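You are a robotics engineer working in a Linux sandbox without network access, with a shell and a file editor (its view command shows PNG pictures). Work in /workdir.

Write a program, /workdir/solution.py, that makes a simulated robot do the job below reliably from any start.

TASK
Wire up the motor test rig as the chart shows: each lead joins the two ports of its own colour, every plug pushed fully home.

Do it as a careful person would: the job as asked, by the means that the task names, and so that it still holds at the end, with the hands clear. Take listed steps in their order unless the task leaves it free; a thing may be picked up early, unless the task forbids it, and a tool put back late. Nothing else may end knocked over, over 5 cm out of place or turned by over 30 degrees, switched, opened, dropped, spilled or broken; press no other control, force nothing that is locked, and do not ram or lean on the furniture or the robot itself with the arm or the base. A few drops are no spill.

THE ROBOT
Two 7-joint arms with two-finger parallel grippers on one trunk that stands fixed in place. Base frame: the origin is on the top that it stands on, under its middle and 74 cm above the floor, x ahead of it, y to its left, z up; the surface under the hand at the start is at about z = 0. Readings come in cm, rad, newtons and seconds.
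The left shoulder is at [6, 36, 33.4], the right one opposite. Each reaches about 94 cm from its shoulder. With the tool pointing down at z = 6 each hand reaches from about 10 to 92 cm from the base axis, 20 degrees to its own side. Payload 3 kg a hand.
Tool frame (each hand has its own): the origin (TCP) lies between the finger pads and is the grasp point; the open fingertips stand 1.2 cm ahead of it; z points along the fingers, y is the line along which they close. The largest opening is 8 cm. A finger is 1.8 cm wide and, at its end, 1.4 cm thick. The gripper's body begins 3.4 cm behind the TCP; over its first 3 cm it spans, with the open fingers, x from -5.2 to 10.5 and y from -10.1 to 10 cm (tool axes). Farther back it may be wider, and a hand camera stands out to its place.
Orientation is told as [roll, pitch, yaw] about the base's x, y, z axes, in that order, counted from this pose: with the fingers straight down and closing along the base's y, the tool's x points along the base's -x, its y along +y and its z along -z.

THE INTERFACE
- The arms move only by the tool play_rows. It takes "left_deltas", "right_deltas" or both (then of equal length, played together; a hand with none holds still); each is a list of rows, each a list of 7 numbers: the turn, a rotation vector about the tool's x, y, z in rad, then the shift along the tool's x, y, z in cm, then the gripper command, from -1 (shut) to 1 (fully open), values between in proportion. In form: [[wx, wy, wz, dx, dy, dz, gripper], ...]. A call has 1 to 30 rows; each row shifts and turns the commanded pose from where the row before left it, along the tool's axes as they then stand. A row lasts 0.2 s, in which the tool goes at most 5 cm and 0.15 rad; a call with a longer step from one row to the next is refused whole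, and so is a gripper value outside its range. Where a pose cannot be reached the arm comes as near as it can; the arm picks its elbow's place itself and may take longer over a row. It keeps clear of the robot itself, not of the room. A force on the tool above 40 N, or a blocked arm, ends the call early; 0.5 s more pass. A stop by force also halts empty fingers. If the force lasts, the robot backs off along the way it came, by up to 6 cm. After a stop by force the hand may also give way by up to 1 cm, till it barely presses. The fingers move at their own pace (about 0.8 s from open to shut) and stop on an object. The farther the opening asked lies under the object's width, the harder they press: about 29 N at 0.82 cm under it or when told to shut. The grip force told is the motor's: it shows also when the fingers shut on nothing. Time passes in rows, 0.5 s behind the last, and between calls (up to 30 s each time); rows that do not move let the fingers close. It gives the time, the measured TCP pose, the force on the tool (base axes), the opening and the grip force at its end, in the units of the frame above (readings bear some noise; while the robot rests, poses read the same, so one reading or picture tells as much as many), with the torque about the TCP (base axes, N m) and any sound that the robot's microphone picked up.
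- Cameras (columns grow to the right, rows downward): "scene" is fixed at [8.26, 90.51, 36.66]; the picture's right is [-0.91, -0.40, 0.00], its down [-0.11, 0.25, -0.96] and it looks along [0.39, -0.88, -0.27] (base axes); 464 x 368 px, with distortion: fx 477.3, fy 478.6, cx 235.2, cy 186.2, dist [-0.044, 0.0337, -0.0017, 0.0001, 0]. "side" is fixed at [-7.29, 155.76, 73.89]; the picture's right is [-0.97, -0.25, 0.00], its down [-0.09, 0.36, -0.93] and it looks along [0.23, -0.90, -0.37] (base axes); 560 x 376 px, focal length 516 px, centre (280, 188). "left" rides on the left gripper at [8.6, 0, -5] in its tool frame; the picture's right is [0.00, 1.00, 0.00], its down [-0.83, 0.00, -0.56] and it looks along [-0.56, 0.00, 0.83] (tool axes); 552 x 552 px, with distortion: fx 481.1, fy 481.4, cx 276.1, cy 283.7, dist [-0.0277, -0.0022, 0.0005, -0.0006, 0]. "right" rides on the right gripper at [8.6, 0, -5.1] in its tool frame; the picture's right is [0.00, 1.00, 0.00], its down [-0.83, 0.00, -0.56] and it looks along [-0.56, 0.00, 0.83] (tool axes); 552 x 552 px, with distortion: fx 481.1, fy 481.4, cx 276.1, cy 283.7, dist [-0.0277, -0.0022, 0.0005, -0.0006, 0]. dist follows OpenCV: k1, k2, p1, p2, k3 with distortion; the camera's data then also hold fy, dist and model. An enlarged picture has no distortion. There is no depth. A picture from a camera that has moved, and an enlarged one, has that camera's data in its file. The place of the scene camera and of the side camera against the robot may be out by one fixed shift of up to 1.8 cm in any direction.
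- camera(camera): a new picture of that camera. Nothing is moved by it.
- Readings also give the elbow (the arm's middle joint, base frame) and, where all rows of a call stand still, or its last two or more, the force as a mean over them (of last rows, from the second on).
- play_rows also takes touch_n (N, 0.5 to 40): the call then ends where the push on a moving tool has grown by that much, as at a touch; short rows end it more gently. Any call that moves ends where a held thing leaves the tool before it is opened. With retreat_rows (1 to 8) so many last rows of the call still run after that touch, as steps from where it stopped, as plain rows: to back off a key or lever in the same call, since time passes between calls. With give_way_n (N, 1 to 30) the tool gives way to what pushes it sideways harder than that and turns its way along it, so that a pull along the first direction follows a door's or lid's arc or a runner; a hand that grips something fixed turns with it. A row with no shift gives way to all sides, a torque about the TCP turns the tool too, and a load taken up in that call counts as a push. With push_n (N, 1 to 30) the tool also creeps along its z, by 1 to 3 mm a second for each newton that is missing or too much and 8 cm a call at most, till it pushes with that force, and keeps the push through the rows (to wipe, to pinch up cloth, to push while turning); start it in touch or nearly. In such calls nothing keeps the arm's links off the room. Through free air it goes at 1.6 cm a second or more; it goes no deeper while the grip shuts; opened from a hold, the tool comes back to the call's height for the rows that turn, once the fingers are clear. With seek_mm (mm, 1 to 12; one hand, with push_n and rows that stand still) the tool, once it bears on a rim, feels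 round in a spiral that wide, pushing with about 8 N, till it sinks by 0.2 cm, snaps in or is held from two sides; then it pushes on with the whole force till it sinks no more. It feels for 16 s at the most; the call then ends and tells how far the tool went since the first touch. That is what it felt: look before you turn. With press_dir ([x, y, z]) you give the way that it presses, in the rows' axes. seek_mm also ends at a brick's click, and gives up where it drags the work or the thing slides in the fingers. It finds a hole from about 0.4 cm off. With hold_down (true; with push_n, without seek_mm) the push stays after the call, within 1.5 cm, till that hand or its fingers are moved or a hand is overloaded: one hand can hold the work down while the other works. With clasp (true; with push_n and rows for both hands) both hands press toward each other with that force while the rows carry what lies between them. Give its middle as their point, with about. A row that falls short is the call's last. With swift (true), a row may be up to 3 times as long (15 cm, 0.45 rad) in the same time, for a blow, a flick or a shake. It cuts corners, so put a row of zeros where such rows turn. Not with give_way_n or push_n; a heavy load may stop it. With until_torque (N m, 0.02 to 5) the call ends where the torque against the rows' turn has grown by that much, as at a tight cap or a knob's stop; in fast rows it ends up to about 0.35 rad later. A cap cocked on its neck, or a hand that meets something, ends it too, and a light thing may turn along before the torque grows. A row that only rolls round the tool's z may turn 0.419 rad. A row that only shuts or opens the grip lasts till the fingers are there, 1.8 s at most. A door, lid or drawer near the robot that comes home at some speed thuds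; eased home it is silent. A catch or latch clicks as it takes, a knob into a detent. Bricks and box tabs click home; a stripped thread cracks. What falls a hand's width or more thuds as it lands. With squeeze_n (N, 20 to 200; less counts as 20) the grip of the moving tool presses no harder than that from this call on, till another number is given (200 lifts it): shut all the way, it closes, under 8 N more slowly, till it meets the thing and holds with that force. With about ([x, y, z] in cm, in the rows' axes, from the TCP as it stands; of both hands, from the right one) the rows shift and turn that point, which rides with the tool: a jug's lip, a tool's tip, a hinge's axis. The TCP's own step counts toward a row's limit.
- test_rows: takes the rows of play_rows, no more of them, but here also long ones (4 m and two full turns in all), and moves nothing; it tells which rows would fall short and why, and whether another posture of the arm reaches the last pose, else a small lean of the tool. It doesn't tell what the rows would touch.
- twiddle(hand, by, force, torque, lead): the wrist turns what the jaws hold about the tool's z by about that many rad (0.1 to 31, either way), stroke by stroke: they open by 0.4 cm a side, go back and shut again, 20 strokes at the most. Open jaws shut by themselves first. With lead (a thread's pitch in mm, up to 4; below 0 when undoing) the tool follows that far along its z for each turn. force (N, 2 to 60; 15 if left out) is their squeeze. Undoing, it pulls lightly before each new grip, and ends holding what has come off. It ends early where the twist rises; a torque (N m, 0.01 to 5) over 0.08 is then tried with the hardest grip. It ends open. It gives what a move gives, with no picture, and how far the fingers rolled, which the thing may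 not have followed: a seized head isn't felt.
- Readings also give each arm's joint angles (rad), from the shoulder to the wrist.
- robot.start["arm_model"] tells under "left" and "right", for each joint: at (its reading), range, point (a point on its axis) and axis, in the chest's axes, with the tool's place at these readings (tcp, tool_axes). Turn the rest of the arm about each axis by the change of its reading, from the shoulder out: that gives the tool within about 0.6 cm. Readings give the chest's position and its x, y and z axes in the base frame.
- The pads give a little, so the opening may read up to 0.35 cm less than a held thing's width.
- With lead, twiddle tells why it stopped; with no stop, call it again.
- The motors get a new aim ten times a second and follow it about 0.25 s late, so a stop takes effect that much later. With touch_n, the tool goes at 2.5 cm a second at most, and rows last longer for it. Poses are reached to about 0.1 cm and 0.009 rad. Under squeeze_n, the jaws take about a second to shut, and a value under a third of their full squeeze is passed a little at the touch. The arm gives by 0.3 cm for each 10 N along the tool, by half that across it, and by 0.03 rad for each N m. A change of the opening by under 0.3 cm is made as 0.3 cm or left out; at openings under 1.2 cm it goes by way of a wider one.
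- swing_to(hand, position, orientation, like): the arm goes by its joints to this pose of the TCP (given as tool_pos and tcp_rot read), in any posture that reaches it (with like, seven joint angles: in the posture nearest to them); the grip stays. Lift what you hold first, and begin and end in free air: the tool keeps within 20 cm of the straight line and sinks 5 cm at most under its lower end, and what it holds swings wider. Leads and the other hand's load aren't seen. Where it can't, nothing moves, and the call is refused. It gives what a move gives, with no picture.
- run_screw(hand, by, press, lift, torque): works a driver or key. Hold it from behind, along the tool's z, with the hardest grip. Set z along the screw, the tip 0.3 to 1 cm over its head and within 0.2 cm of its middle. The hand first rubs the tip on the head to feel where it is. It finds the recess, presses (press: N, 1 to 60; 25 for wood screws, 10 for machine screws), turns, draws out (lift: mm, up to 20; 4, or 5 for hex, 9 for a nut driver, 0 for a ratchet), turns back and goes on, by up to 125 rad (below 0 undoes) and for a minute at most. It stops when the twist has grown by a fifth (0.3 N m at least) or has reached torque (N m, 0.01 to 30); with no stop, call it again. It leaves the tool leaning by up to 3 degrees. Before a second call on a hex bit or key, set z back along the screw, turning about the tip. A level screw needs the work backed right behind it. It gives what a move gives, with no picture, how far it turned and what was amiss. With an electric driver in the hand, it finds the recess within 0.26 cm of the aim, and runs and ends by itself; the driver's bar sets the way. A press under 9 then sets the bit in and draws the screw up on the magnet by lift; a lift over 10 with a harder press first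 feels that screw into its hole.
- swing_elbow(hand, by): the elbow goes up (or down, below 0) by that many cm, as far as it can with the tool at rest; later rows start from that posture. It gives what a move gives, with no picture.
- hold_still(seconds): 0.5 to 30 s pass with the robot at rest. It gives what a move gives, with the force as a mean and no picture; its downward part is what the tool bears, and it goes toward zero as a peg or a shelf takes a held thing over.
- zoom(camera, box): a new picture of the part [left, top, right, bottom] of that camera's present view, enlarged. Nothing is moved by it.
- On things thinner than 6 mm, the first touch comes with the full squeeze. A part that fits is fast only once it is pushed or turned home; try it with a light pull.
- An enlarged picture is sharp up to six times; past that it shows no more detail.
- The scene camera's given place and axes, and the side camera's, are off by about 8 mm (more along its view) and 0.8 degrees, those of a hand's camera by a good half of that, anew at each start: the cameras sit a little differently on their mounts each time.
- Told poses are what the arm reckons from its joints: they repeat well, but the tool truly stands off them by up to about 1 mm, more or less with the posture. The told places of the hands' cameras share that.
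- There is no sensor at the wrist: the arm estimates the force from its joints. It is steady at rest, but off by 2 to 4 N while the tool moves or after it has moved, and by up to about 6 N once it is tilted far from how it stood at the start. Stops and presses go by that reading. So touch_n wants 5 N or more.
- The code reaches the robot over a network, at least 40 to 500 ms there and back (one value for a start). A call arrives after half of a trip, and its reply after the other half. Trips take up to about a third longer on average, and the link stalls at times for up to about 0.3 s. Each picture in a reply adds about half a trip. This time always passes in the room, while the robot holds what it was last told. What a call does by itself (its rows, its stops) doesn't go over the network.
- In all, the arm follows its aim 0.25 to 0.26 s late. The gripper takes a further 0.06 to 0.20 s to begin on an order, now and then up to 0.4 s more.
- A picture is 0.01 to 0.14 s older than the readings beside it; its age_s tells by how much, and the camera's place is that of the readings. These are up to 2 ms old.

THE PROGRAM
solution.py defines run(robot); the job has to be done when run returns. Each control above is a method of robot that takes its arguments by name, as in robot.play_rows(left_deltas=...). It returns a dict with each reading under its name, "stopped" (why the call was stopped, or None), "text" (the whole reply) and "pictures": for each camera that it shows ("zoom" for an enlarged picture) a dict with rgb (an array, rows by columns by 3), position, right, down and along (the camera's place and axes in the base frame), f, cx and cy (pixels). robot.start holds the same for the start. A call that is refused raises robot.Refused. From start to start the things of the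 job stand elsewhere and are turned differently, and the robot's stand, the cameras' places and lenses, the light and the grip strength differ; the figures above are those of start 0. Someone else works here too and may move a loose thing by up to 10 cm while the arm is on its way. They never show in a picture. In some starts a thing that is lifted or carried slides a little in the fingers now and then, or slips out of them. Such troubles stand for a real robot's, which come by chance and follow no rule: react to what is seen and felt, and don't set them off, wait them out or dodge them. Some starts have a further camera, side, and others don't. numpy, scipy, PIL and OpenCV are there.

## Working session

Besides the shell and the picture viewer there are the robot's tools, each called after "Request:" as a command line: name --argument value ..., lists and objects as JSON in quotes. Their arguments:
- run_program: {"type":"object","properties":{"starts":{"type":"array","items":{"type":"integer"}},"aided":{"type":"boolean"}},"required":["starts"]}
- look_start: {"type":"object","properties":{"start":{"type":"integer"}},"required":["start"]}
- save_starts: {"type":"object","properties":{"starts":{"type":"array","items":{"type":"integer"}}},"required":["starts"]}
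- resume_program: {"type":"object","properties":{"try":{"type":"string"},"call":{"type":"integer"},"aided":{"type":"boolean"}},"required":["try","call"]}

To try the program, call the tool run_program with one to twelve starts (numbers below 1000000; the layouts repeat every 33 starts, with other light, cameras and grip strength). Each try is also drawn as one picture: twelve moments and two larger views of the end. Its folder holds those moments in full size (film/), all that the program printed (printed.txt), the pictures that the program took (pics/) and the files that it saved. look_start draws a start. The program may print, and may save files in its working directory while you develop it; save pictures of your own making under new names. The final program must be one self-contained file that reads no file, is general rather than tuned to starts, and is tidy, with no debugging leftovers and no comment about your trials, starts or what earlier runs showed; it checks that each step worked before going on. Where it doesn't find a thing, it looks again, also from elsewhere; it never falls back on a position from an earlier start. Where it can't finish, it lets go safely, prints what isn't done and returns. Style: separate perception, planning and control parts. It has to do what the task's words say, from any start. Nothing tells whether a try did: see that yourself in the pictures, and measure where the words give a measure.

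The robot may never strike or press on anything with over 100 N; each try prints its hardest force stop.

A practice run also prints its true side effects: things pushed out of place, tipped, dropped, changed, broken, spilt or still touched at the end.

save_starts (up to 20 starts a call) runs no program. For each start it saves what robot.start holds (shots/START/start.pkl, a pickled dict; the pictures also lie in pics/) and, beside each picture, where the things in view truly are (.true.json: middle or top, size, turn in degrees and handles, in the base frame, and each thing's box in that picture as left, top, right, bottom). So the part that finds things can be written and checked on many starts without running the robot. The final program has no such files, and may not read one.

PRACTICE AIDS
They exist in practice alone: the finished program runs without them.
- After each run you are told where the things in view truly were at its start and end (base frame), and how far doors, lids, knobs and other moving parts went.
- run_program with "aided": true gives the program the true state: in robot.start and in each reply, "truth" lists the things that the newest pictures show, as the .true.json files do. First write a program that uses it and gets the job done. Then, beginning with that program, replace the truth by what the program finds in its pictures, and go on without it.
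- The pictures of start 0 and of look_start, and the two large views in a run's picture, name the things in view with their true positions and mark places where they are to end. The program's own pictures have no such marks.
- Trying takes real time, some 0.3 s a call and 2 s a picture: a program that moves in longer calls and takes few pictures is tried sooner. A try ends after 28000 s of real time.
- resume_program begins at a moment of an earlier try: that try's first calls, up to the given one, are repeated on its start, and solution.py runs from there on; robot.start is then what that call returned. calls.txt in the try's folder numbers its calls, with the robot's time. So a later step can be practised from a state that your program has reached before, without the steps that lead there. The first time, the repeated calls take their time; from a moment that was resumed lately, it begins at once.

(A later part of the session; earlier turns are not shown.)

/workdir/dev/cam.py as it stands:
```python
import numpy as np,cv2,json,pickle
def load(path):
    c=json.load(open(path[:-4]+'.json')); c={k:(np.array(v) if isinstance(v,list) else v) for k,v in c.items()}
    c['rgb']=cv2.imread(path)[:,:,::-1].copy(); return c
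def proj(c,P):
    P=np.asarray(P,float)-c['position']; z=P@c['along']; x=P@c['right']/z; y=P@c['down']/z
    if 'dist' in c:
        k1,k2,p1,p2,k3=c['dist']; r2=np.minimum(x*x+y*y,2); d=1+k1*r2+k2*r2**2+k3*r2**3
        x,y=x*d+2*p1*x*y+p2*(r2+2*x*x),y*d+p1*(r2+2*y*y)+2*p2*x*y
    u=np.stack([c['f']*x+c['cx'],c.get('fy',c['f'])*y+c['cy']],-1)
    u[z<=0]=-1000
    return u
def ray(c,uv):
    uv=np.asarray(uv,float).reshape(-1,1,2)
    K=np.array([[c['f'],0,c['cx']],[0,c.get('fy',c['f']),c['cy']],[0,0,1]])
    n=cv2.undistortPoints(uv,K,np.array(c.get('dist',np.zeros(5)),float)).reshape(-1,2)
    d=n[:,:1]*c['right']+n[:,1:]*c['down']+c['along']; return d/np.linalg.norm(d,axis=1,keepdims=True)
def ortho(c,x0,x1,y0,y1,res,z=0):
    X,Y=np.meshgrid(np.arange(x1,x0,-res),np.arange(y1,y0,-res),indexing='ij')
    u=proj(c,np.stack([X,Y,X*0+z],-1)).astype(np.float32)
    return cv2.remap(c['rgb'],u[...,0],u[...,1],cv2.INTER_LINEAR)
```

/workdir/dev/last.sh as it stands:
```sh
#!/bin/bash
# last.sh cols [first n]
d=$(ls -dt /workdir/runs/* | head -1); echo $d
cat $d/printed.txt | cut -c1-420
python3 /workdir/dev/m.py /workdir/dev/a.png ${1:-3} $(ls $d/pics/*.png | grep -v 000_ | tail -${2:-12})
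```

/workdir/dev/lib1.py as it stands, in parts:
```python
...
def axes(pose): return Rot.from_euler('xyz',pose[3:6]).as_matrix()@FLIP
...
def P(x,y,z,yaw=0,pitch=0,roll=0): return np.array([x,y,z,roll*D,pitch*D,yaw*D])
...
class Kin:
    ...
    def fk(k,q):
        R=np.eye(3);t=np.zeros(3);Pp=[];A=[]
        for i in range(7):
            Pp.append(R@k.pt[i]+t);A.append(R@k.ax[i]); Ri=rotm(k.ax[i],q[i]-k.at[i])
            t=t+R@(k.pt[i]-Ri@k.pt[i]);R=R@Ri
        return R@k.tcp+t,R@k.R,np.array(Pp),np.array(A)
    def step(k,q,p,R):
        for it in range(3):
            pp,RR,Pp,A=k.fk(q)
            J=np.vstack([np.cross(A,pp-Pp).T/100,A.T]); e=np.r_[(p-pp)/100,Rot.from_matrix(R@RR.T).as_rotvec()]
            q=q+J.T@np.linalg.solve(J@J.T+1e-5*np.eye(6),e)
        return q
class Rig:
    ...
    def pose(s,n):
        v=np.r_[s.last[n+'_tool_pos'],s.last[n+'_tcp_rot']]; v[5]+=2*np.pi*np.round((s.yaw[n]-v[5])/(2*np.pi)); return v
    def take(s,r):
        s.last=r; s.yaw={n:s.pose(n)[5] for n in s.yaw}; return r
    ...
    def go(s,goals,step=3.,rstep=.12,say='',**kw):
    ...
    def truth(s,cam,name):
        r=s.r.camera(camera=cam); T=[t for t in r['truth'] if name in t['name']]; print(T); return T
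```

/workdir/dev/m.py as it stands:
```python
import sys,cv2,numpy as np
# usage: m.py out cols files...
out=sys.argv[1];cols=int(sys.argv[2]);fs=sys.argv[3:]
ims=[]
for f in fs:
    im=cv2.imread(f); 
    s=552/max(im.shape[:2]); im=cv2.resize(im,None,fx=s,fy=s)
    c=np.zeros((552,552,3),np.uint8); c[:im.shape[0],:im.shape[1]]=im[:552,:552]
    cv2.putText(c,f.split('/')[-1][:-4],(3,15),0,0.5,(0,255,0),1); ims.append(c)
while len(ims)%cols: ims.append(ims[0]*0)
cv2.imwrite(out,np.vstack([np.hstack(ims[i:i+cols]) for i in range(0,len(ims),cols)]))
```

View /workdir/dev/a.png

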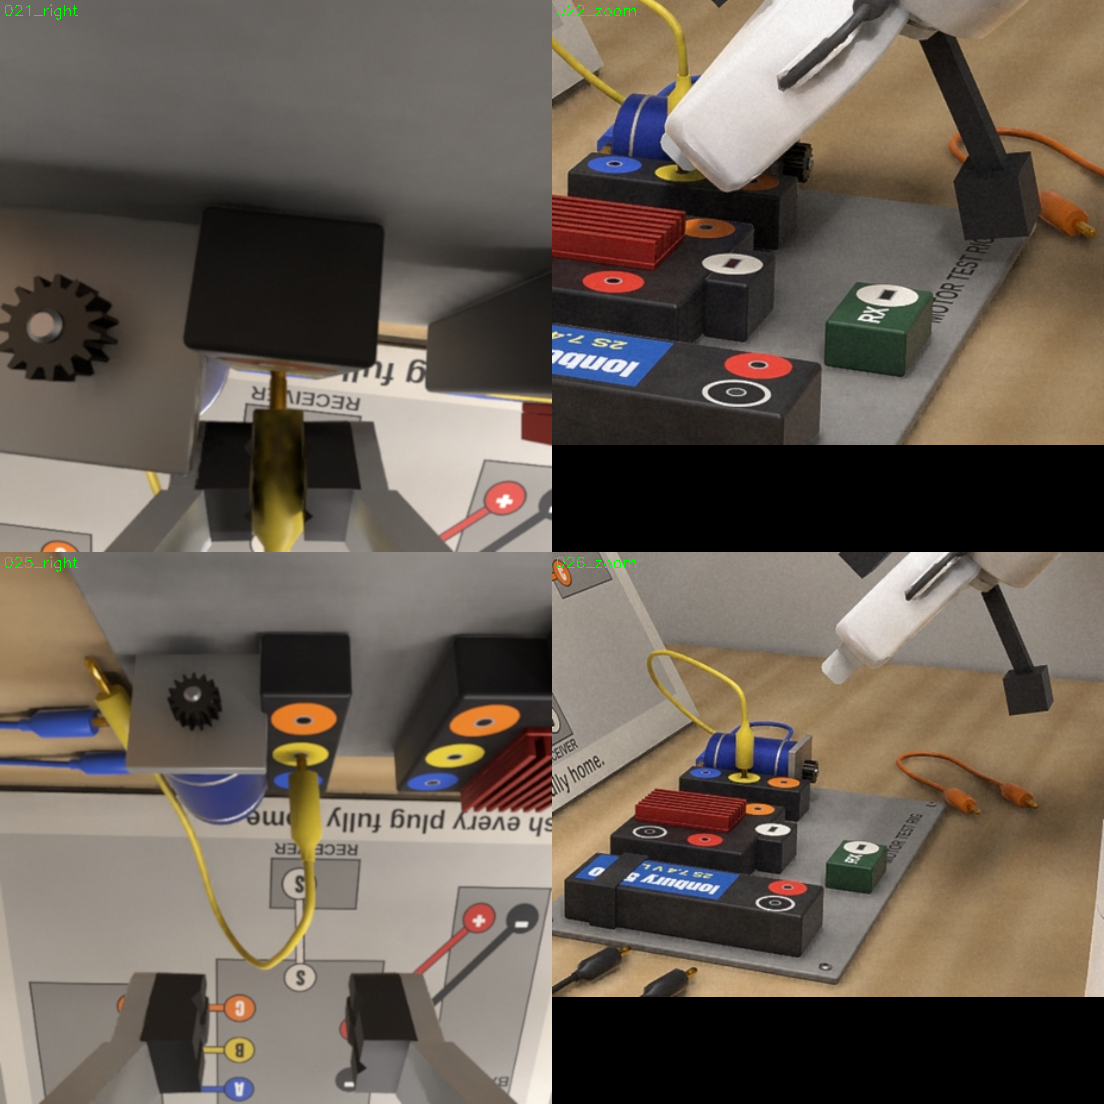

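```bash
cd /workdir; cat > dev/t1.py <<'EOF'
import sys; sys.path.insert(0,'dev')
from cam import *
np.set_printoptions(precision=2,suppress=True)
def tri(L):
    A=np.zeros((3,3));b=np.zeros(3)
    for c,uv in L:
        d=ray(c,uv)[0];M=np.eye(3)-np.outer(d,d);A+=M;b+=M@c['position']
    return np.linalg.solve(A,b)
a=load('runs/011_start0/pics/018_right.png');b=load('runs/011_start0/pics/040_right.png')
print(a['position'],b['position'])
print('mount top right corner',tri([(a,(221,375)),(b,(818-552,767-552))]))
print('pinion',tri([(a,(68,237)),(b,(749-552,692-552))]))
print('orange',tri([(a,(292,272)),(b,(859-552,719-552))]))
print('block bottom',tri([(a,(379,118)),(b,(905-552,633-552))]))
print('block top',tri([(a,(386,240)),(b,(907-552,695-552))]))
EOF
python3 dev/t1.py
cat dev/lib1.py > solution.py; cat >> solution.py <<'EOF'
def run(robot):
    s=Rig(robot); print(s.g)
    s.g['right']=-1
    x,y=36.6,-5.63
    s.go({'right':P(x,y,6.3,0,-42)},step=1.5)
    for z in (5.8,5.6,5.4,5.3):
        r=s.go({'right':P(x,y,z,0,-42)},step=.3); r=s.take(robot.hold_still(seconds=.5)); print(r['right_mean force'],r['right_moment'])
    robot.zoom(camera='scene',box=[290,175,350,235])
    robot.zoom(camera='side',box=[290,125,360,195])
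EOF
```

```text
[26.86 -5.71  4.57] [20.8  -6.18  9.87]
mount top right corner [35.04 -6.71  4.12]
pinion [33.84 -8.89  2.14]
orange [35.34 -5.45  2.27]
block bottom [33.54 -4.12  0.27]
block top [34.01 -4.03  2.13]
```

Request:
resume_program --try "010_start0" --call 11

```text
start 0: the program ran to its end; ended at 31 s after 11 calls; force stops 0; side effects: yellow lead b is still touched; picture: runs/013_start0/film.png
truly, at the start (base frame, cm): red lead middle [49.9, 33.1, 0.3]; red plug middle [45.2, 26.7, 0.6], turned 162.0 degrees; red plug middle [49.3, 25.2, 0.6], turned 162.0 degrees; black lead middle [37.0, 29.1, 0.3]; black plug middle [32.7, 22.3, 0.6], turned 165.0 degrees; black plug middle [37.0, 21.1, 0.6], turned 166.0 degrees; blue lead middle [42.1, -22.8, 0.3]; yellow lead middle [35.1, -25.2, 0.3]; yellow plug middle [30.8, -18.5, 0.6], turned -162.0 degrees; yellow plug middle [35.0, -17.2, 0.6], turned -162.0 degrees; orange lead middle [27.0, -19.9, 0.3]; orange plug middle [20.6, -15.2, 0.6], turned -140.0 degrees; orange plug middle [24.0, -12.4, 0.6], turned -140.0 degrees; white lead middle [23.7, 34.5, 0.3]; white plug middle [21.5, 27.1, 0.6], turned -129.0 degrees; white plug middle [25.9, 27.1, 0.6], turned -163.0 degrees
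truly, at the end (base frame, cm): red lead middle [49.9, 33.1, 0.3]; red plug middle [45.2, 26.7, 0.6], turned 162.0 degrees; red plug middle [49.3, 25.2, 0.6], turned 162.0 degrees; black lead middle [37.0, 29.1, 0.3]; black plug middle [32.7, 22.3, 0.6], turned 165.0 degrees; black plug middle [37.0, 21.1, 0.6], turned 166.0 degrees; blue lead middle [42.1, -22.8, 0.3]; blue plug middle [39.4, -15.3, 0.6], turned -174.0 degrees; blue plug middle [43.7, -15.0, 0.6], turned -174.0 degrees; yellow lead middle [42.4, -8.9, 8.1]; yellow plug middle [37.7, -12.5, 1.4], turned -103.0 degrees; yellow plug middle [37.7, -5.7, 5.0], turned 180.0 degrees; orange lead middle [27.0, -19.9, 0.3]; orange plug middle [20.6, -15.2, 0.6], turned -140.0 degrees; orange plug middle [24.0, -12.4, 0.6], turned -140.0 degrees; white lead middle [23.7, 34.5, 0.3]
{'left': 1.0, 'right': -1.0}
 right t=21.8 [36.66 -5.76  6.66] [  0. -42.   0.] F=[1.5, 0.2, 1.6] w=1.01 q=[-0.9  -0.97  1.95  2.76 -0.48 -0.34  1.84]  
 right t=23.5 [36.64 -5.63  5.82] [  0.   -42.11   0.  ] F=[0.6, -0.6, 2.1] w=1.01 q=[-0.96 -0.9   2.11  2.77 -0.04 -0.34  1.47]  
[0.54, -0.35, 1.89] [0.0, -0.06, 0.05]
 right t=25.4 [36.62 -5.61  5.63] [  0.   -42.11   0.  ] F=[0.4, 0.3, 2.2] w=1.01 q=[-0.97 -0.91  2.12  2.77 -0.04 -0.34  1.47]  
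[0.53, 0.24, 2.25] [0.01, 0.02, 0.01]
 right t=27.2 [36.61 -5.62  5.59] [ -0.11 -42.23   0.11] F=[3.4, 1.1, 9.1] w=1.01 q=[-0.96 -0.92  2.12  2.77 -0.04 -0.34  1.48]  
[3.3, 1.03, 9.03] [-0.11, -0.04, 0.05]
 right t=29.4 [36.59 -5.64  5.56] [ -0.52 -42.28   0.4 ] F=[3.7, 0.6, 19.5] w=1.01 q=[-0.98 -0.9   2.15  2.77  0.07 -0.34  1.38]  
[3.66, 0.64, 19.45] [-0.32, -0.08, 0.11]
```

```bash
cd /workdir; bash dev/last.sh 2 6 >/dev/null
```

```text
(no output)
```

View /workdir/dev/a.png

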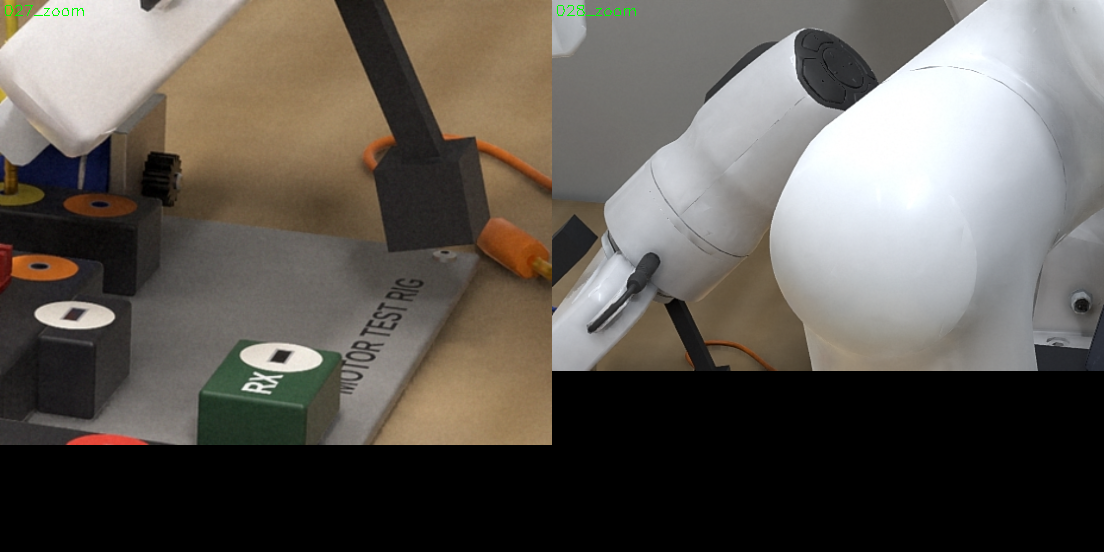

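```bash
cd /workdir; cat dev/lib1.py > solution.py; cat >> solution.py <<'EOF'
def run(robot):
    s=Rig(robot); print(s.g)
    s.g['right']=-1
    s.go({'left':P(35,50,40,0)})
    yaw=-35
    def at(dx,dy,z): return P(29.02+dx-1.02*np.cos(yaw*D),13.18+dy-1.02*np.sin(yaw*D),z+.33,yaw,-42)
    s.go({'right':at(0,0,22)},step=2)
    s.go({'right':at(0,0,6.3)},step=1.5)
    for dx,dy in [(0,.3),(0,.2),(0,-.3),(0,-.2),(.3,0),(.2,0),(-.3,0),(-.2,0),(0,.1),(0,-.1),(.1,0),(-.1,0)]:
        s.go({'right':at(dx,dy,5.9)},step=.5,say='   ')
        r=s.go({'right':at(dx,dy,4.9)},step=.15,touch_n=7,say=str((dx,dy)))
        p=s.pose('right');p[2]=6.3;s.go({'right':p},step=.5,say='   ')
    s.go({'right':at(0,0,5.9)},step=.5,say='   ')
    for z in np.arange(5.5,3.5,-.15):
        r=s.go({'right':at(0,0,z)},step=.3,say='push %.2f'%z); print('P',r['right_moment'])
        if r['stopped']: break
    s.truth('right','yellow plug')
    p=s.pose('right')
    for i in range(10):
        p[2]+=.15; s.go({'right':p},step=.3,say='pull')
    s.truth('right','yellow plug')
EOF
```

```text
(no output)
```

Request:
resume_program --try "010_start0" --call 11 --aided true

```text
start 0: the program ran to its end; ended at 510 s after 141 calls; force stops 0; side effects: yellow lead b is still touched; picture: runs/014_start0/film.png
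truly, at the start (base frame, cm): red lead middle [49.9, 33.1, 0.3]; red plug middle [45.2, 26.7, 0.6], turned 162.0 degrees; red plug middle [49.3, 25.2, 0.6], turned 162.0 degrees; black lead middle [37.0, 29.1, 0.3]; black plug middle [32.7, 22.3, 0.6], turned 165.0 degrees; black plug middle [37.0, 21.1, 0.6], turned 166.0 degrees; blue lead middle [42.1, -22.8, 0.3]; yellow lead middle [35.1, -25.2, 0.3]; yellow plug middle [30.8, -18.5, 0.6], turned -162.0 degrees; yellow plug middle [35.0, -17.2, 0.6], turned -162.0 degrees; orange lead middle [27.0, -19.9, 0.3]; orange plug middle [20.6, -15.2, 0.6], turned -140.0 degrees; orange plug middle [24.0, -12.4, 0.6], turned -140.0 degrees; white lead middle [23.7, 34.5, 0.3]; white plug middle [21.5, 27.1, 0.6], turned -129.0 degrees; white plug middle [25.9, 27.1, 0.6], turned -163.0 degrees
truly, at the end (base frame, cm): red lead middle [49.9, 33.1, 0.3]; red plug middle [45.2, 26.7, 0.6], turned 162.0 degrees; red plug middle [49.3, 25.2, 0.6], turned 162.0 degrees; black lead middle [37.0, 29.1, 0.3]; black plug middle [32.7, 22.3, 0.6], turned 165.0 degrees; black plug middle [37.0, 21.1, 0.6], turned 166.0 degrees; blue lead middle [42.1, -22.8, 0.3]; blue plug middle [39.4, -15.3, 0.6], turned -174.0 degrees; blue plug middle [43.7, -15.0, 0.6], turned -174.0 degrees; yellow lead middle [30.7, 7.7, 19.4]; yellow plug middle [29.5, 8.3, 7.0], turned -154.0 degrees; yellow plug middle [29.7, 11.7, 22.7], turned 147.0 degrees; orange lead middle [27.0, -19.9, 0.3]; orange plug middle [20.6, -15.2, 0.6], turned -140.0 degrees; orange plug middle [24.0, -12.4, 0.6], turned -140.0 degrees; white lead middle [23.7, 34.5, 0.3]
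.2]
push 3.85 right t=487.6 [28.71 12.31 21.81] [ -0.11 -42.11 -32.43] F=[1.3, 0.5, 1.1] w=1.01 q=[-0.63 -0.71  1.86  2.13 -0.04  0.98  1.83] SHORT [ 0.53 -1.46 17.63 -0.   -0.    0.04] 
P [0.13, 0.02, -0.2]
push 3.70 right t=500.8 [28.7  12.31 21.81] [ -0.11 -42.11 -32.43] F=[1.2, 0.5, 1.3] w=1.01 q=[-0.63 -0.71  1.86  2.13 -0.04  0.98  1.83] SHORT [ 0.52 -1.46 17.78 -0.   -0.    0.04] 
P [0.13, 0.03, -0.21]
push 3.55 right t=502.3 [28.71 12.31 21.81] [ -0.11 -42.11 -32.43] F=[1.5, 0.4, 1.2] w=1.01 q=[-0.63 -0.71  1.86  2.13 -0.04  0.98  1.83] SHORT [ 0.53 -1.46 17.93 -0.   -0.    0.04] 
P [0.15, 0.05, -0.2]
[{'name': 'yellow plug', 'centre': [29.5, 8.3, 7.0], 'size': [1.1, 1.1, 4.7], 'yaw': -154.0, 'tilt': 11, 'foot_top_z': [4.6, 9.5]}, {'name': 'yellow plug', 'centre': [29.7, 11.7, 21.2], 'size': [1.1, 1.1, 4.7], 'yaw': 148.0, 'tilt': 1, 'foot_top_z': [18.8, 23.6]}]
pull right t=503.2 [28.7  12.31 21.97] [ -0.11 -42.11 -32.31] F=[1.7, 0.5, 0.7] w=1.01 q=[-0.62 -0.71  1.85  2.13 -0.04  0.98  1.83]  
pull right t=504.0 [28.74 12.32 22.11] [ -0.11 -42.11 -32.89] F=[1.8, 1.1, 0.5] w=1.01 q=[-0.62 -0.71  1.85  2.13 -0.04  0.99  1.84]  
pull right t=504.8 [28.72 12.3  22.25] [ -0.11 -42.   -32.37] F=[1.1, 1.0, 0.2] w=1.01 q=[-0.62 -0.71  1.85  2.13 -0.04  0.98  1.83]  
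pull right t=505.5 [28.73 12.29 22.46] [ -0.11 -42.   -32.37] F=[1.4, 0.9, 0.1] w=1.01 q=[-0.61 -0.7   1.84  2.13 -0.04  0.99  1.83]  
pull right t=506.3 [28.69 12.36 22.5 ] [  0.   -42.51 -32.49] F=[1.6, 1.1, -0.1] w=1.01 q=[-0.61 -0.71  1.84  2.13 -0.04  0.99  1.83]  
pull right t=507.1 [28.62 12.29 22.76] [  0.11 -42.4  -32.49] F=[2.3, 1.6, -0.1] w=1.01 q=[-0.61 -0.71  1.83  2.13 -0.05  0.99  1.83]  
pull right t=507.9 [28.81 12.34 22.89] [ -0.11 -41.71 -32.37] F=[2.4, 2.1, -0.6] w=1.01 q=[-0.6  -0.72  1.83  2.13 -0.02  0.99  1.81]  
pull right t=508.6 [28.7  12.31 22.97] [ -0.52 -42.11 -32.09] F=[2.9, 2.6, 0.2] w=1.01 q=[-0.61 -0.7   1.84  2.13 -0.05  1.    1.83]  
pull right t=509.5 [28.64 12.26 23.14] [  0.   -42.28 -32.72] F=[2.5, 2.2, 0.6] w=1.01 q=[-0.59 -0.72  1.82  2.13 -0.03  1.    1.81]  
pull right t=510.3 [28.75 12.3  23.32] [  0.   -42.28 -32.77] F=[2.1, 2.4, 0.4] w=1.01 q=[-0.59 -0.72  1.82  2.12 -0.03  1.01  1.81]  
[{'name': 'yellow plug', 'centre': [29.5, 8.3, 7.0], 'size': [1.1, 1.1, 4.7], 'yaw': -154.0, 'tilt': 11, 'foot_top_z': [4.6, 9.5]}, {'name': 'yellow plug', 'centre': [29.7, 11.7, 22.7], 'size': [1.1, 1.1, 4.7], 'yaw': 147.0, 'tilt': 1, 'foot_top_z': [20.4, 25.1]}]
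```

```bash
cd /workdir; d=$(ls -dt /workdir/runs/* | head -1); grep -v '^    ' $d/printed.txt | sed 's/q=\[[^]]*\]//; s/SHORT \[[^]]*\]//' | cut -c1-230
```

```text
{'left': 1.0, 'right': -1.0}
 left t=22.0 [35.   50.05 39.96] [-0.29 -0.23  0.29] F=[1.3, -1.1, -0.2] w=8.0   
 right t=25.0 [28.7  12.33 21.91] [ -0.11 -42.   -32.31] F=[0.7, 0.2, 1.5] w=1.01   
 right t=25.7 [28.73 12.31 21.9 ] [ -0.11 -42.11 -32.43] F=[0.8, -0.2, 1.4] w=1.01   
(0, 0.3) right t=52.0 [28.71 12.31 21.81] [ -0.11 -42.11 -32.43] F=[1.0, 0.0, 1.7] w=1.01   
(0, 0.2) right t=79.8 [28.71 12.31 21.81] [ -0.11 -42.11 -32.43] F=[1.0, -0.1, 1.7] w=1.01   
(0, -0.3) right t=107.4 [28.71 12.31 21.81] [ -0.11 -42.11 -32.43] F=[0.8, -0.1, 1.8] w=1.01   
(0, -0.2) right t=135.0 [28.71 12.31 21.81] [ -0.11 -42.11 -32.43] F=[0.9, 0.2, 1.5] w=1.01   
(0.3, 0) right t=162.6 [28.7  12.31 21.81] [ -0.11 -42.11 -32.43] F=[0.9, 0.3, 1.6] w=1.01   
(0.2, 0) right t=190.3 [28.71 12.31 21.81] [ -0.11 -42.11 -32.43] F=[0.9, 0.3, 1.4] w=1.01   
(-0.3, 0) right t=218.1 [28.71 12.31 21.81] [ -0.11 -42.11 -32.43] F=[0.9, 0.2, 1.7] w=1.01   
(-0.2, 0) right t=246.1 [28.71 12.31 21.81] [ -0.11 -42.11 -32.43] F=[1.1, 0.2, 1.4] w=1.01   
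(0, 0.1) right t=273.8 [28.71 12.31 21.81] [ -0.11 -42.11 -32.43] F=[1.1, 0.2, 1.5] w=1.01   
(0, -0.1) right t=301.4 [28.71 12.31 21.81] [ -0.11 -42.11 -32.43] F=[0.9, 0.3, 1.4] w=1.01   
(0.1, 0) right t=329.1 [28.71 12.31 21.81] [ -0.11 -42.11 -32.43] F=[1.0, 0.2, 1.6] w=1.01   
(-0.1, 0) right t=356.9 [28.71 12.31 21.81] [ -0.11 -42.11 -32.43] F=[1.1, 0.3, 1.4] w=1.01   
push 5.50 right t=372.0 [28.71 12.31 21.81] [ -0.11 -42.11 -32.43] F=[1.3, 0.4, 1.6] w=1.01   
P [0.16, 0.04, -0.2]
push 5.35 right t=384.1 [28.71 12.31 21.81] [ -0.11 -42.11 -32.43] F=[1.2, 0.4, 1.6] w=1.01   
P [0.17, 0.03, -0.19]
push 5.20 right t=396.3 [28.71 12.31 21.81] [ -0.11 -42.11 -32.43] F=[1.5, 0.3, 1.5] w=1.01   
P [0.16, 0.06, -0.2]
push 5.05 right t=408.6 [28.71 12.31 21.81] [ -0.11 -42.11 -32.43] F=[1.5, 0.3, 1.4] w=1.01   
P [0.15, 0.04, -0.2]
push 4.90 right t=421.0 [28.71 12.31 21.81] [ -0.11 -42.11 -32.43] F=[1.4, 0.4, 1.3] w=1.01   
P [0.15, 0.03, -0.2]
push 4.75 right t=433.5 [28.7  12.32 21.81] [ -0.11 -42.11 -32.43] F=[1.4, 0.3, 1.3] w=1.01   
P [0.16, 0.03, -0.19]
push 4.60 right t=446.1 [28.71 12.31 21.81] [ -0.11 -42.11 -32.43] F=[1.3, 0.5, 1.3] w=1.01   
P [0.14, 0.01, -0.19]
push 4.45 right t=458.8 [28.71 12.31 21.81] [ -0.11 -42.11 -32.43] F=[1.2, 0.4, 1.2] w=1.01   
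P [0.15, 0.01, -0.19]
push 4.30 right t=471.6 [28.7  12.31 21.81] [ -0.11 -42.11 -32.43] F=[1.3, 0.5, 1.4] w=1.01   
P [0.15, 0.03, -0.18]
push 4.15 right t=473.1 [28.71 12.31 21.81] [ -0.11 -42.11 -32.43] F=[1.3, 0.6, 1.2] w=1.01   
P [0.16, 0.02, -0.2]
push 4.00 right t=486.1 [28.71 12.31 21.81] [ -0.11 -42.11 -32.43] F=[1.4, 0.4, 1.2] w=1.01   
P [0.16, 0.04, -0.2]
push 3.85 right t=487.6 [28.71 12.31 21.81] [ -0.11 -42.11 -32.43] F=[1.3, 0.5, 1.1] w=1.01   
P [0.13, 0.02, -0.2]
push 3.70 right t=500.8 [28.7  12.31 21.81] [ -0.11 -42.11 -32.43] F=[1.2, 0.5, 1.3] w=1.01   
P [0.13, 0.03, -0.21]
push 3.55 right t=502.3 [28.71 12.31 21.81] [ -0.11 -42.11 -32.43] F=[1.5, 0.4, 1.2] w=1.01   
P [0.15, 0.05, -0.2]
[{'name': 'yellow plug', 'centre': [29.5, 8.3, 7.0], 'size': [1.1, 1.1, 4.7], 'yaw': -154.0, 'tilt': 11, 'foot_top_z': [4.6, 9.5]}, {'name': 'yellow plug', 'centre': [29.7, 11.7, 21.2], 'size': [1.1, 1.1, 4.7], 'yaw': 148.0, 'tilt
pull right t=503.2 [28.7  12.31 21.97] [ -0.11 -42.11 -32.31] F=[1.7, 0.5, 0.7] w=1.01   
pull right t=504.0 [28.74 12.32 22.11] [ -0.11 -42.11 -32.89] F=[1.8, 1.1, 0.5] w=1.01   
pull right t=504.8 [28.72 12.3  22.25] [ -0.11 -42.   -32.37] F=[1.1, 1.0, 0.2] w=1.01   
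pull right t=505.5 [28.73 12.29 22.46] [ -0.11 -42.   -32.37] F=[1.4, 0.9, 0.1] w=1.01   
pull right t=506.3 [28.69 12.36 22.5 ] [  0.   -42.51 -32.49] F=[1.6, 1.1, -0.1] w=1.01   
pull right t=507.1 [28.62 12.29 22.76] [  0.11 -42.4  -32.49] F=[2.3, 1.6, -0.1] w=1.01   
pull right t=507.9 [28.81 12.34 22.89] [ -0.11 -41.71 -32.37] F=[2.4, 2.1, -0.6] w=1.01   
pull right t=508.6 [28.7  12.31 22.97] [ -0.52 -42.11 -32.09] F=[2.9, 2.6, 0.2] w=1.01   
pull right t=509.5 [28.64 12.26 23.14] [  0.   -42.28 -32.72] F=[2.5, 2.2, 0.6] w=1.01   
pull right t=510.3 [28.75 12.3  23.32] [  0.   -42.28 -32.77] F=[2.1, 2.4, 0.4] w=1.01   
[{'name': 'yellow plug', 'centre': [29.5, 8.3, 7.0], 'size': [1.1, 1.1, 4.7], 'yaw': -154.0, 'tilt': 11, 'foot_top_z': [4.6, 9.5]}, {'name': 'yellow plug', 'centre': [29.7, 11.7, 22.7], 'size': [1.1, 1.1, 4.7], 'yaw': 147.0, 'tilt
```

View /workdir/runs/014_start0/film.png

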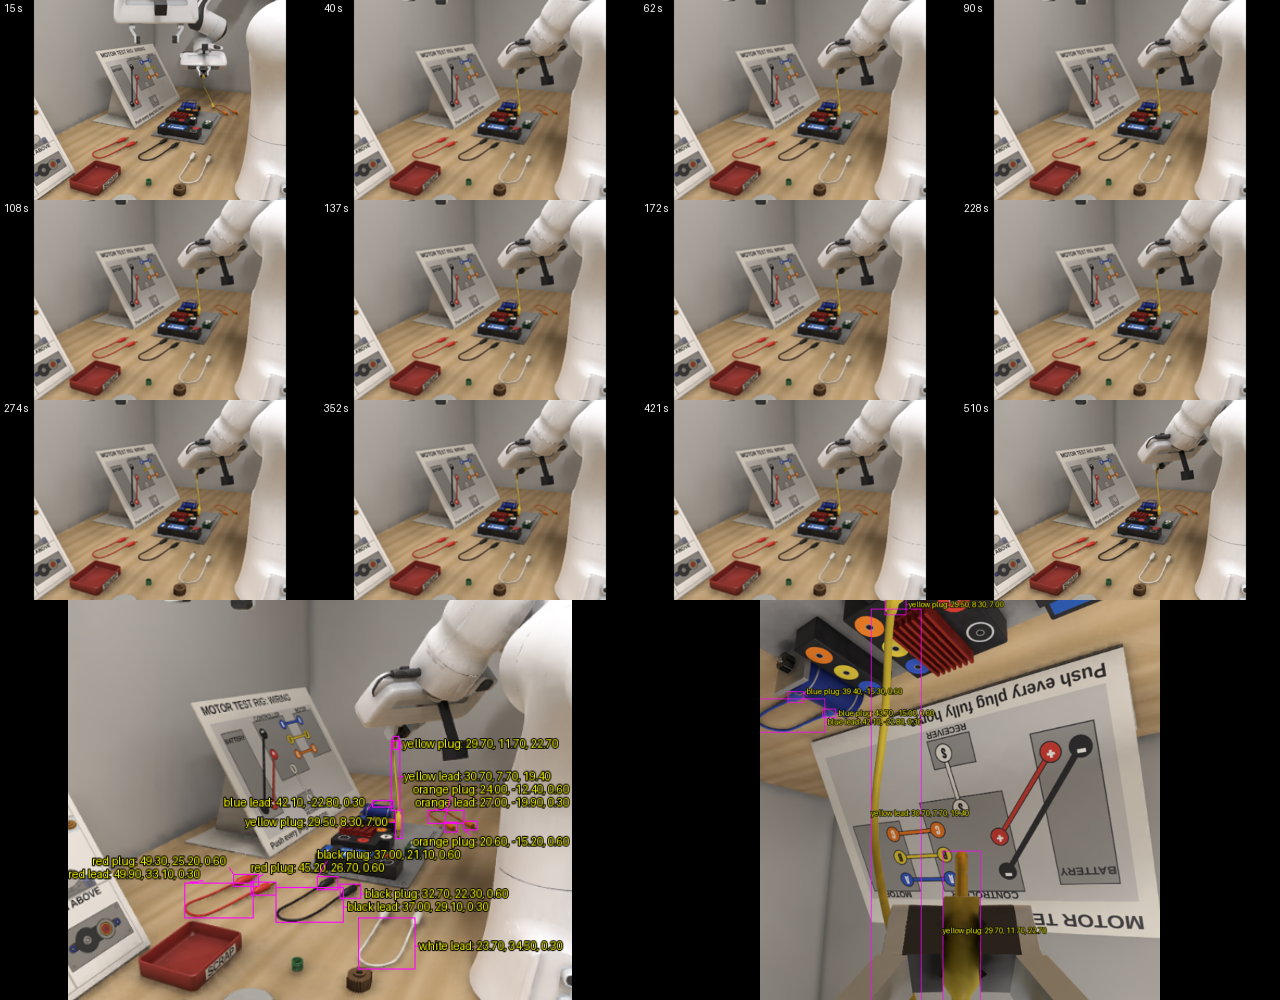

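```bash
cd /workdir; cat > dev/t2.py <<'EOF'
exec(open('dev/lib1.py').read())
s=pickle.load(open('shots/0/start.pkl','rb'))
print(s['arm_model']['right'])
K={h:Kin(s,h) for h in ('left','right')}
def track(k,q,a,b):
    n=int(max(np.linalg.norm((b-a)[:3])/3,np.linalg.norm((b-a)[3:])/.12))+1
    for p in np.linspace(a,b,n+1)[1:]: q=k.step(q,p[:3],axes(p))
    return q
for h in K:
  k=K[h]; q0=np.array(s[h+'_joint angles']); a=np.r_[s[h+'_tool_pos'],s[h+'_tcp_rot']]
  for tgt in ((37,0,5.7),(29,13,6),(22,0,9)):
    for phi in (30,42):
      print(h,tgt,phi)
      for yaw in (range(-60,181,30) if h=='right' else range(60,-181,-30)):
        b=P(*tgt,yaw,-phi); m=P(tgt[0]+5,tgt[1],25,yaw,0)
        q=track(k,track(k,q0,a,m),m,b); mar=np.minimum(q-k.rng[:,0],k.rng[:,1]-q)
        print('  ',yaw,q,'%.2f j%d'%(mar.min(),mar.argmin()+1),k.fk(q)[2][3])
EOF
python3 dev/t2.py
```

```text
{'at': [0.31119, -0.07278, 0.09826, 2.17747, 0.00855, 1.03515, 0.40352], 'range': [[-2.86234, 2.86234], [-1.72788, 1.72788], [-2.86234, 2.86234], [0.10472, 3.03687], [-2.86234, 2.86234], [-0.57596, 3.12414], [-3.64774, 2.07694]], 'point': [[6.0, -36.0, 0.0], [6.0, -36.0, 0.0], [3.81, -36.7, 31.52], [11.36, -33.43, 32.12], [45.57, -18.69, 19.66], [45.57, -18.69, 19.66], [53.67, -15.21, 8.98]], 'axis': [[0.0, 0.0, 1.0], [-0.3063, 0.9519, 0.0], [-0.0693, -0.0223, 0.9973], [-0.3979, 0.9174, -0.0071], [0.791, 0.3391, -0.5092], [-0.3939, 0.9192, 0.0003], [0.0012, 0.0008, -1.0]], 'slides': [False, False, False, False, False, False, False], 'tcp': [53.68, -15.2, -1.02], 'tool_axes': [[-1.0, -0.0013, -0.0012], [-0.0013, 1.0, 0.0008], [0.0012, 0.0008, -1.0]]}
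left (37, 0, 5.7) 30
   60 [ 0.44  0.51  0.54  2.23 -0.93  0.97  2.74] -0.67 j7 [23.81 22.94 57.48]
   30 [ 0.49  0.43  0.46  2.36 -1.24  0.75  2.52] -0.44 j7 [21.86 23.49 59.08]
   0 [ 0.54  0.38  0.31  2.43 -1.65  0.49  2.38] -0.30 j7 [20.95 24.07 59.88]
   -30 [ 0.75  0.39  0.02  2.36 -2.29  0.18  2.51] -0.44 j7 [20.21 22.42 59.49]
   -60 [ 0.46  0.5   0.35  2.68  0.01 -0.51 -0.34] 0.07 j6 [24.46 23.79 57.43]
   -90 [-0.23  0.8   1.13  2.46  1.27 -0.3  -2.26] 0.28 j6 [32.15 34.44 52.92]
   -120 [ 0.23  0.43  0.55  2.44  0.95  0.36 -2.26] 0.60 j4 [23.96 27.29 59.26]
   -150 [ 0.36  0.45  0.37  2.32  0.57  0.66 -2.4 ] 0.71 j4 [24.15 25.92 58.63]
   -180 [ 0.48  0.5   0.27  2.18  0.28  0.89 -2.62] 0.86 j4 [24.51 23.87 57.43]
left (37, 0, 5.7) 42
   60 [ 0.52  0.6   0.55  2.14 -0.99  1.23  2.82] -0.74 j7 [24.3  20.53 55.6 ]
   30 [ 0.54  0.48  0.5   2.33 -1.35  0.99  2.67] -0.59 j7 [22.   21.78 58.08]
   0 [ 0.53  0.4   0.41  2.46 -1.85  0.73  2.61] -0.53 j7 [20.87 23.43 59.63]
   -30 [ 0.65  0.36  0.2   2.45 -2.53  0.46  2.77] -0.69 j7 [20.01 23.37 60.08]
   -60 [-0.01  0.84  0.8   2.68  0.2  -0.86 -0.82] -0.28 j6 [33.35 30.34 50.34]
   -90 [ 0.09  0.48  0.69  2.41  2.02  0.29 -2.89] 0.63 j4 [25.68 28.85 58.48]
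   -120 [ 0.21  0.45  0.49  2.4   1.19  0.56 -2.54] 0.64 j4 [25.01 27.9  58.7 ]
   -150 [ 0.32  0.51  0.35  2.24  0.68  0.86 -2.53] 0.80 j4 [26.19 26.4  57.23]
   -180 [ 0.45  0.59  0.26  2.04  0.34  1.13 -2.67] 0.97 j7 [26.94 23.56 55.18]
left (29, 13, 6) 30
   60 [-0.93 -0.42  2.02  2.8  -0.16  0.45  2.27] -0.19 j7 [ 2.31 18.71 60.88]
   30 [-0.76 -0.55  1.94  2.94 -0.11  0.08  1.85] 0.10 j4 [-2.51 17.36 58.85]
   0 [-0.94 -0.59  2.13  3.05  0.04 -0.39  1.27] -0.01 j4 [-0.85 14.79 57.29]
   -30 [ 0.33  0.57  0.63  3.02  0.56 -0.98 -0.19] -0.40 j6 [25.74 24.   56.51]
   -60 [-25.99 -11.69  30.1    4.08   5.06   0.5  -39.91] -36.27 j7 [16.65 60.57 52.11]
   -90 [ 1.11  0.12 -0.32  2.82  2.    0.43 -2.73] 0.21 j4 [13.42 26.78 63.86]
   -120 [ 0.92  0.13 -0.21  2.8   1.4   0.55 -2.72] 0.23 j4 [14.69 27.5  63.73]
   -150 [ 0.81  0.16 -0.15  2.73  0.89  0.67 -2.78] 0.30 j4 [16.   27.28 63.26]
   -180 [ 0.8   0.21 -0.12  2.65  0.5   0.78 -2.91] 0.39 j4 [16.79 26.26 62.66]
left (29, 13, 6) 42
   60 [-0.85 -0.57  2.06  2.71 -0.13  0.62  2.33] -0.25 j7 [-1.84 15.9  57.93]
   30 [-0.61 -0.75  1.99  2.91 -0.05  0.18  1.97] 0.11 j7 [-9.35 16.15 54.32]
   0 [-0.75 -0.84  2.21  3.05  0.21 -0.44  1.45] -0.01 j4 [-9.1  12.92 50.92]
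   -30 [ 0.53  0.77  0.41  2.99  0.42 -1.36 -0.06] -0.79 j6 [28.07 19.3  50.76]
   -60 [ 3.1  -0.79 -2.63  3.05 -0.17 -1.17 -0.7 ] -0.59 j6 [33.56 33.08 50.69]
   -90 [ 1.18  0.14 -0.52  2.87  2.04  0.71 -2.89] 0.17 j4 [14.22 27.   63.72]
   -120 [ 0.89  0.18 -0.33  2.77  1.42  0.8  -2.87] 0.26 j4 [16.51 27.28 63.08]
   -150 [ 0.76  0.25 -0.21  2.64  0.91  0.92 -2.89] 0.39 j4 [18.42 26.51 62.09]
   -180 [ 0.77  0.31 -0.15  2.52  0.52  1.03 -2.97] 0.52 j4 [19.37 24.81 61.03]
left (22, 0, 9) 30
   60 [-0.73 -0.48  2.08  2.5   0.09  0.79  2.3 ] -0.22 j7 [-2.85 18.47 59.51]
   30 [-0.56 -0.47  1.96  2.66 -0.11  0.49  2.03] 0.04 j7 [-4.59 20.43 60.1 ]
   0 [-0.46 -0.53  1.88  2.81 -0.18  0.1   1.66] 0.23 j4 [-6.74 20.92 59.44]
   -30 [-0.64 -0.52  1.99  2.92 -0.14 -0.33  1.1 ] 0.12 j4 [-4.42 18.94 59.25]
   -60 [ 0.61  0.36  0.68  2.92  0.5  -0.66 -0.34] -0.09 j6 [17.18 21.87 60.66]
   -90 [ 0.98  0.15  0.24  2.63  2.29  0.19 -2.62] 0.41 j4 [11.3  24.47 63.51]
   -120 [ 0.93  0.12  0.21  2.7   1.54  0.4  -2.43] 0.34 j4 [11.58 25.62 63.87]
   -150 [ 0.87  0.15  0.17  2.64  1.    0.61 -2.48] 0.39 j4 [13.04 25.44 63.51]
   -180 [ 0.89  0.21  0.13  2.53  0.6   0.8  -2.63] 0.51 j4 [14.3  24.13 62.69]
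left (22, 0, 9) 42
   60 [-0.72 -0.63  2.12  2.39  0.06  0.98  2.34] -0.26 j7 [-5.94 16.16 56.45]
   30 [-0.46 -0.66  1.98  2.6  -0.09  0.61  2.1 ] -0.02 j7 [-10.22  19.4   56.4 ]
   0 [-0.31 -0.77  1.91  2.81 -0.07  0.11  1.74] 0.23 j4 [-14.46  21.15  54.1 ]
   -30 [-0.54 -0.76  2.09  2.94  0.11 -0.5   1.16] 0.08 j6 [-11.57  17.22  53.55]
   -60 [ 1.99  0.65 -0.76  2.94 -0.16 -1.01  0.58] -0.44 j6 [ 1.49 11.93 55.03]
   -90 [ 1.05  0.11  0.08  2.72  2.45  0.46 -2.85] 0.32 j4 [11.22 25.6  63.93]
   -120 [ 0.93  0.13  0.09  2.7   1.7   0.62 -2.68] 0.33 j4 [12.69 25.78 63.7 ]
   -150 [ 0.84  0.2   0.09  2.59  1.1   0.82 -2.65] 0.44 j4 [14.94 24.84 62.78]
   -180 [ 0.85  0.29  0.09  2.43  0.66  1.02 -2.72] 0.61 j4 [16.63 22.81 61.34]
right (37, 0, 5.7) 30
   -60 [ 0.71  0.45  0.27  2.25 -0.8   0.88  2.66] -0.59 j7 [ 20.56 -20.64  58.3 ]
   -30 [ 0.74  0.39  0.2   2.37 -1.15  0.66  2.48] -0.40 j7 [ 19.3  -21.58  59.55]
   0 [ 0.79  0.36  0.07  2.43 -1.61  0.41  2.38] -0.31 j7 [ 18.97 -22.25  60.06]
   30 [ 0.89  0.4  -0.11  2.34 -2.35  0.14  2.61] -0.53 j7 [ 19.1  -21.13  59.39]
   60 [ 0.27  0.55  0.58  2.67  0.25 -0.52 -0.59] 0.05 j6 [ 26.41 -25.64  56.74]
   90 [ 0.12  0.52  0.78  2.38  1.76  0.01 -2.56] 0.59 j6 [ 25.97 -27.75  57.93]
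   120 [ 0.36  0.4   0.43  2.43  1.03  0.4  -2.31] 0.61 j4 [ 22.83 -25.96  59.56]
   150 [ 0.44  0.43  0.3   2.32  0.61  0.68 -2.43] 0.72 j4 [ 23.51 -25.11  58.76]
   180 [ 0.52  0.49  0.24  2.18  0.31  0.9  -2.63] 0.86 j4 [ 24.16 -23.44  57.51]
right (37, 0, 5.7) 42
   -60 [ 0.77  0.53  0.28  2.15 -0.87  1.12  2.75] -0.67 j7 [ 20.81 -18.38  56.6 ]
   -30 [ 0.79  0.44  0.25  2.34 -1.27  0.89  2.64] -0.56 j7 [ 19.14 -19.98  58.68]
   0 [ 0.77  0.37  0.18  2.45 -1.82  0.65  2.63] -0.56 j7 [ 18.7  -21.72  59.92]
   30 [ 0.85  0.36  0.01  2.44 -2.56  0.42  2.86] -0.78 j7 [ 18.32 -21.75  60.11]
   60 [-0.19  1.04  1.    2.65  0.38 -0.92 -1.15] -0.34 j6 [ 36.27 -34.83  45.71]
   90 [ 0.3   0.41  0.49  2.43  2.    0.38 -2.8 ] 0.61 j4 [ 23.36 -26.49  59.41]
   120 [ 0.34  0.43  0.37  2.4   1.24  0.61 -2.57] 0.64 j4 [ 23.97 -26.5   59.  ]
   150 [ 0.39  0.5   0.27  2.24  0.72  0.88 -2.56] 0.80 j4 [ 25.56 -25.48  57.39]
   180 [ 0.48  0.59  0.22  2.04  0.36  1.14 -2.69] 0.96 j7 [ 26.58 -23.08  55.27]
right (29, 13, 6) 30
   -60 [ 0.96  0.62  0.3   1.93 -0.65  1.08  2.73] -0.65 j7 [ 18.32 -14.24  54.44]
   -30 [ 1.01  0.54  0.24  2.09 -0.9   0.86  2.47] -0.39 j7 [ 16.64 -15.36  56.4 ]
   0 [ 1.06  0.47  0.12  2.22 -1.22  0.57  2.26] -0.18 j7 [ 15.7  -16.52  57.79]
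   30 [ 1.23  0.47 -0.16  2.24 -1.65  0.21  2.18] -0.10 j7 [ 14.53 -16.03  57.82]
   60 [ 1.63  0.62 -0.61  2.43 -0.65 -0.44  0.83] 0.13 j6 [  9.34 -11.83  55.13]
   90 [ 0.45  0.62  0.63  2.46  0.13 -0.28 -0.79] 0.30 j6 [ 25.33 -21.34  55.31]
   120 [ 0.31  0.62  0.77  2.35  0.56  0.11 -1.71] 0.69 j6 [ 26.47 -23.45  55.58]
   150 [ 0.46  0.58  0.57  2.2   0.45  0.53 -2.06] 0.83 j4 [ 24.88 -21.76  55.96]
   180 [ 0.57  0.63  0.46  2.02  0.23  0.85 -2.32] 1.01 j4 [ 24.67 -19.6   54.64]
right (29, 13, 6) 42
   -60 [ 1.04  0.72  0.29  1.79 -0.7   1.33  2.77] -0.69 j7 [ 17.65 -11.74  51.95]
   -30 [ 1.09  0.6   0.24  2.03 -1.01  1.07  2.58] -0.50 j7 [ 15.63 -13.48  55.03]
   0 [ 1.12  0.5   0.14  2.21 -1.42  0.76  2.49] -0.41 j7 [ 14.66 -15.47  57.3 ]
   30 [ 1.21  0.46 -0.06  2.26 -2.03  0.43  2.58] -0.50 j7 [ 14.09 -16.13  58.05]
   60 [ 1.85  0.84 -0.77  2.47 -0.37 -0.78  0.81] -0.20 j6 [ 3.86 -8.03 50.14]
   90 [ 0.12  0.92  0.94  2.49  0.25 -0.53 -1.2 ] 0.05 j6 [ 33.18 -26.13  48.65]
   120 [ 0.12  0.76  0.94  2.31  0.97  0.12 -2.22] 0.70 j6 [ 30.31 -26.4   53.04]
   150 [ 0.37  0.64  0.6   2.15  0.64  0.66 -2.27] 0.89 j4 [ 27.03 -22.71  54.61]
   180 [ 0.53  0.72  0.47  1.91  0.33  1.05 -2.41] 1.01 j2 [ 26.9  -19.53  52.39]
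right (22, 0, 9) 30
   -60 [ 0.46  0.34  0.8   2.45 -0.75  1.01  2.91] -0.83 j7 [ 17.65 -23.65  61.33]
   -30 [ 0.38  0.28  0.89  2.57 -1.05  0.87  2.68] -0.60 j7 [ 16.3  -25.02  62.41]
   0 [ 0.1   0.27  1.1   2.67 -1.47  0.72  2.5 ] -0.42 j7 [ 17.36 -27.49  62.84]
   30 [-0.56 -0.89  1.73  2.78 -1.11 -0.53  2.05] 0.02 j7 [-11.1  -15.6   52.33]
   60 [ 0.48  0.42  0.82  2.9   0.59 -0.7  -0.45] -0.12 j6 [ 19.12 -22.33  60.03]
   90 [ 1.2   0.14  0.03  2.64  2.26  0.21 -2.57] 0.40 j4 [ 10.3  -24.18  63.56]
   120 [ 1.08  0.11  0.07  2.7   1.55  0.41 -2.43] 0.34 j4 [ 11.12 -25.39  63.88]
   150 [ 0.97  0.14  0.07  2.64  1.01  0.62 -2.49] 0.40 j4 [ 12.67 -25.19  63.51]
   180 [ 0.95  0.2   0.07  2.53  0.61  0.8  -2.64] 0.51 j4 [ 14.   -23.93  62.7 ]
right (22, 0, 9) 42
   -60 [ 0.55  0.47  0.79  2.33 -0.81  1.29  3.  ] -0.92 j7 [ 19.45 -20.83  59.04]
   -30 [ 0.45  0.4   0.92  2.5  -1.15  1.16  2.82] -0.74 j7 [ 18.27 -22.75  60.64]
   0 [-0.57 -0.42  1.93  2.7  -1.15  0.37  2.52] -0.44 j7 [ -2.83 -21.14  61.12]
   30 [-0.45 -0.91  1.92  2.93 -0.29 -0.51  1.53] 0.06 j6 [-14.65 -17.51  50.66]
   60 [ 1.3   0.48 -0.06  2.95  0.13 -1.01  0.1 ] -0.43 j6 [ 12.39 -15.09  57.68]
   90 [ 1.29  0.11 -0.16  2.72  2.44  0.47 -2.82] 0.32 j4 [ 10.42 -25.27  63.95]
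   120 [ 1.08  0.13 -0.06  2.71  1.71  0.64 -2.67] 0.33 j4 [ 12.19 -25.47  63.71]
   150 [ 0.94  0.2  -0.    2.59  1.12  0.83 -2.66] 0.45 j4 [ 14.47 -24.47  62.78]
   180 [ 0.91  0.29  0.03  2.43  0.67  1.03 -2.74] 0.61 j4 [ 16.24 -22.5   61.35]
```

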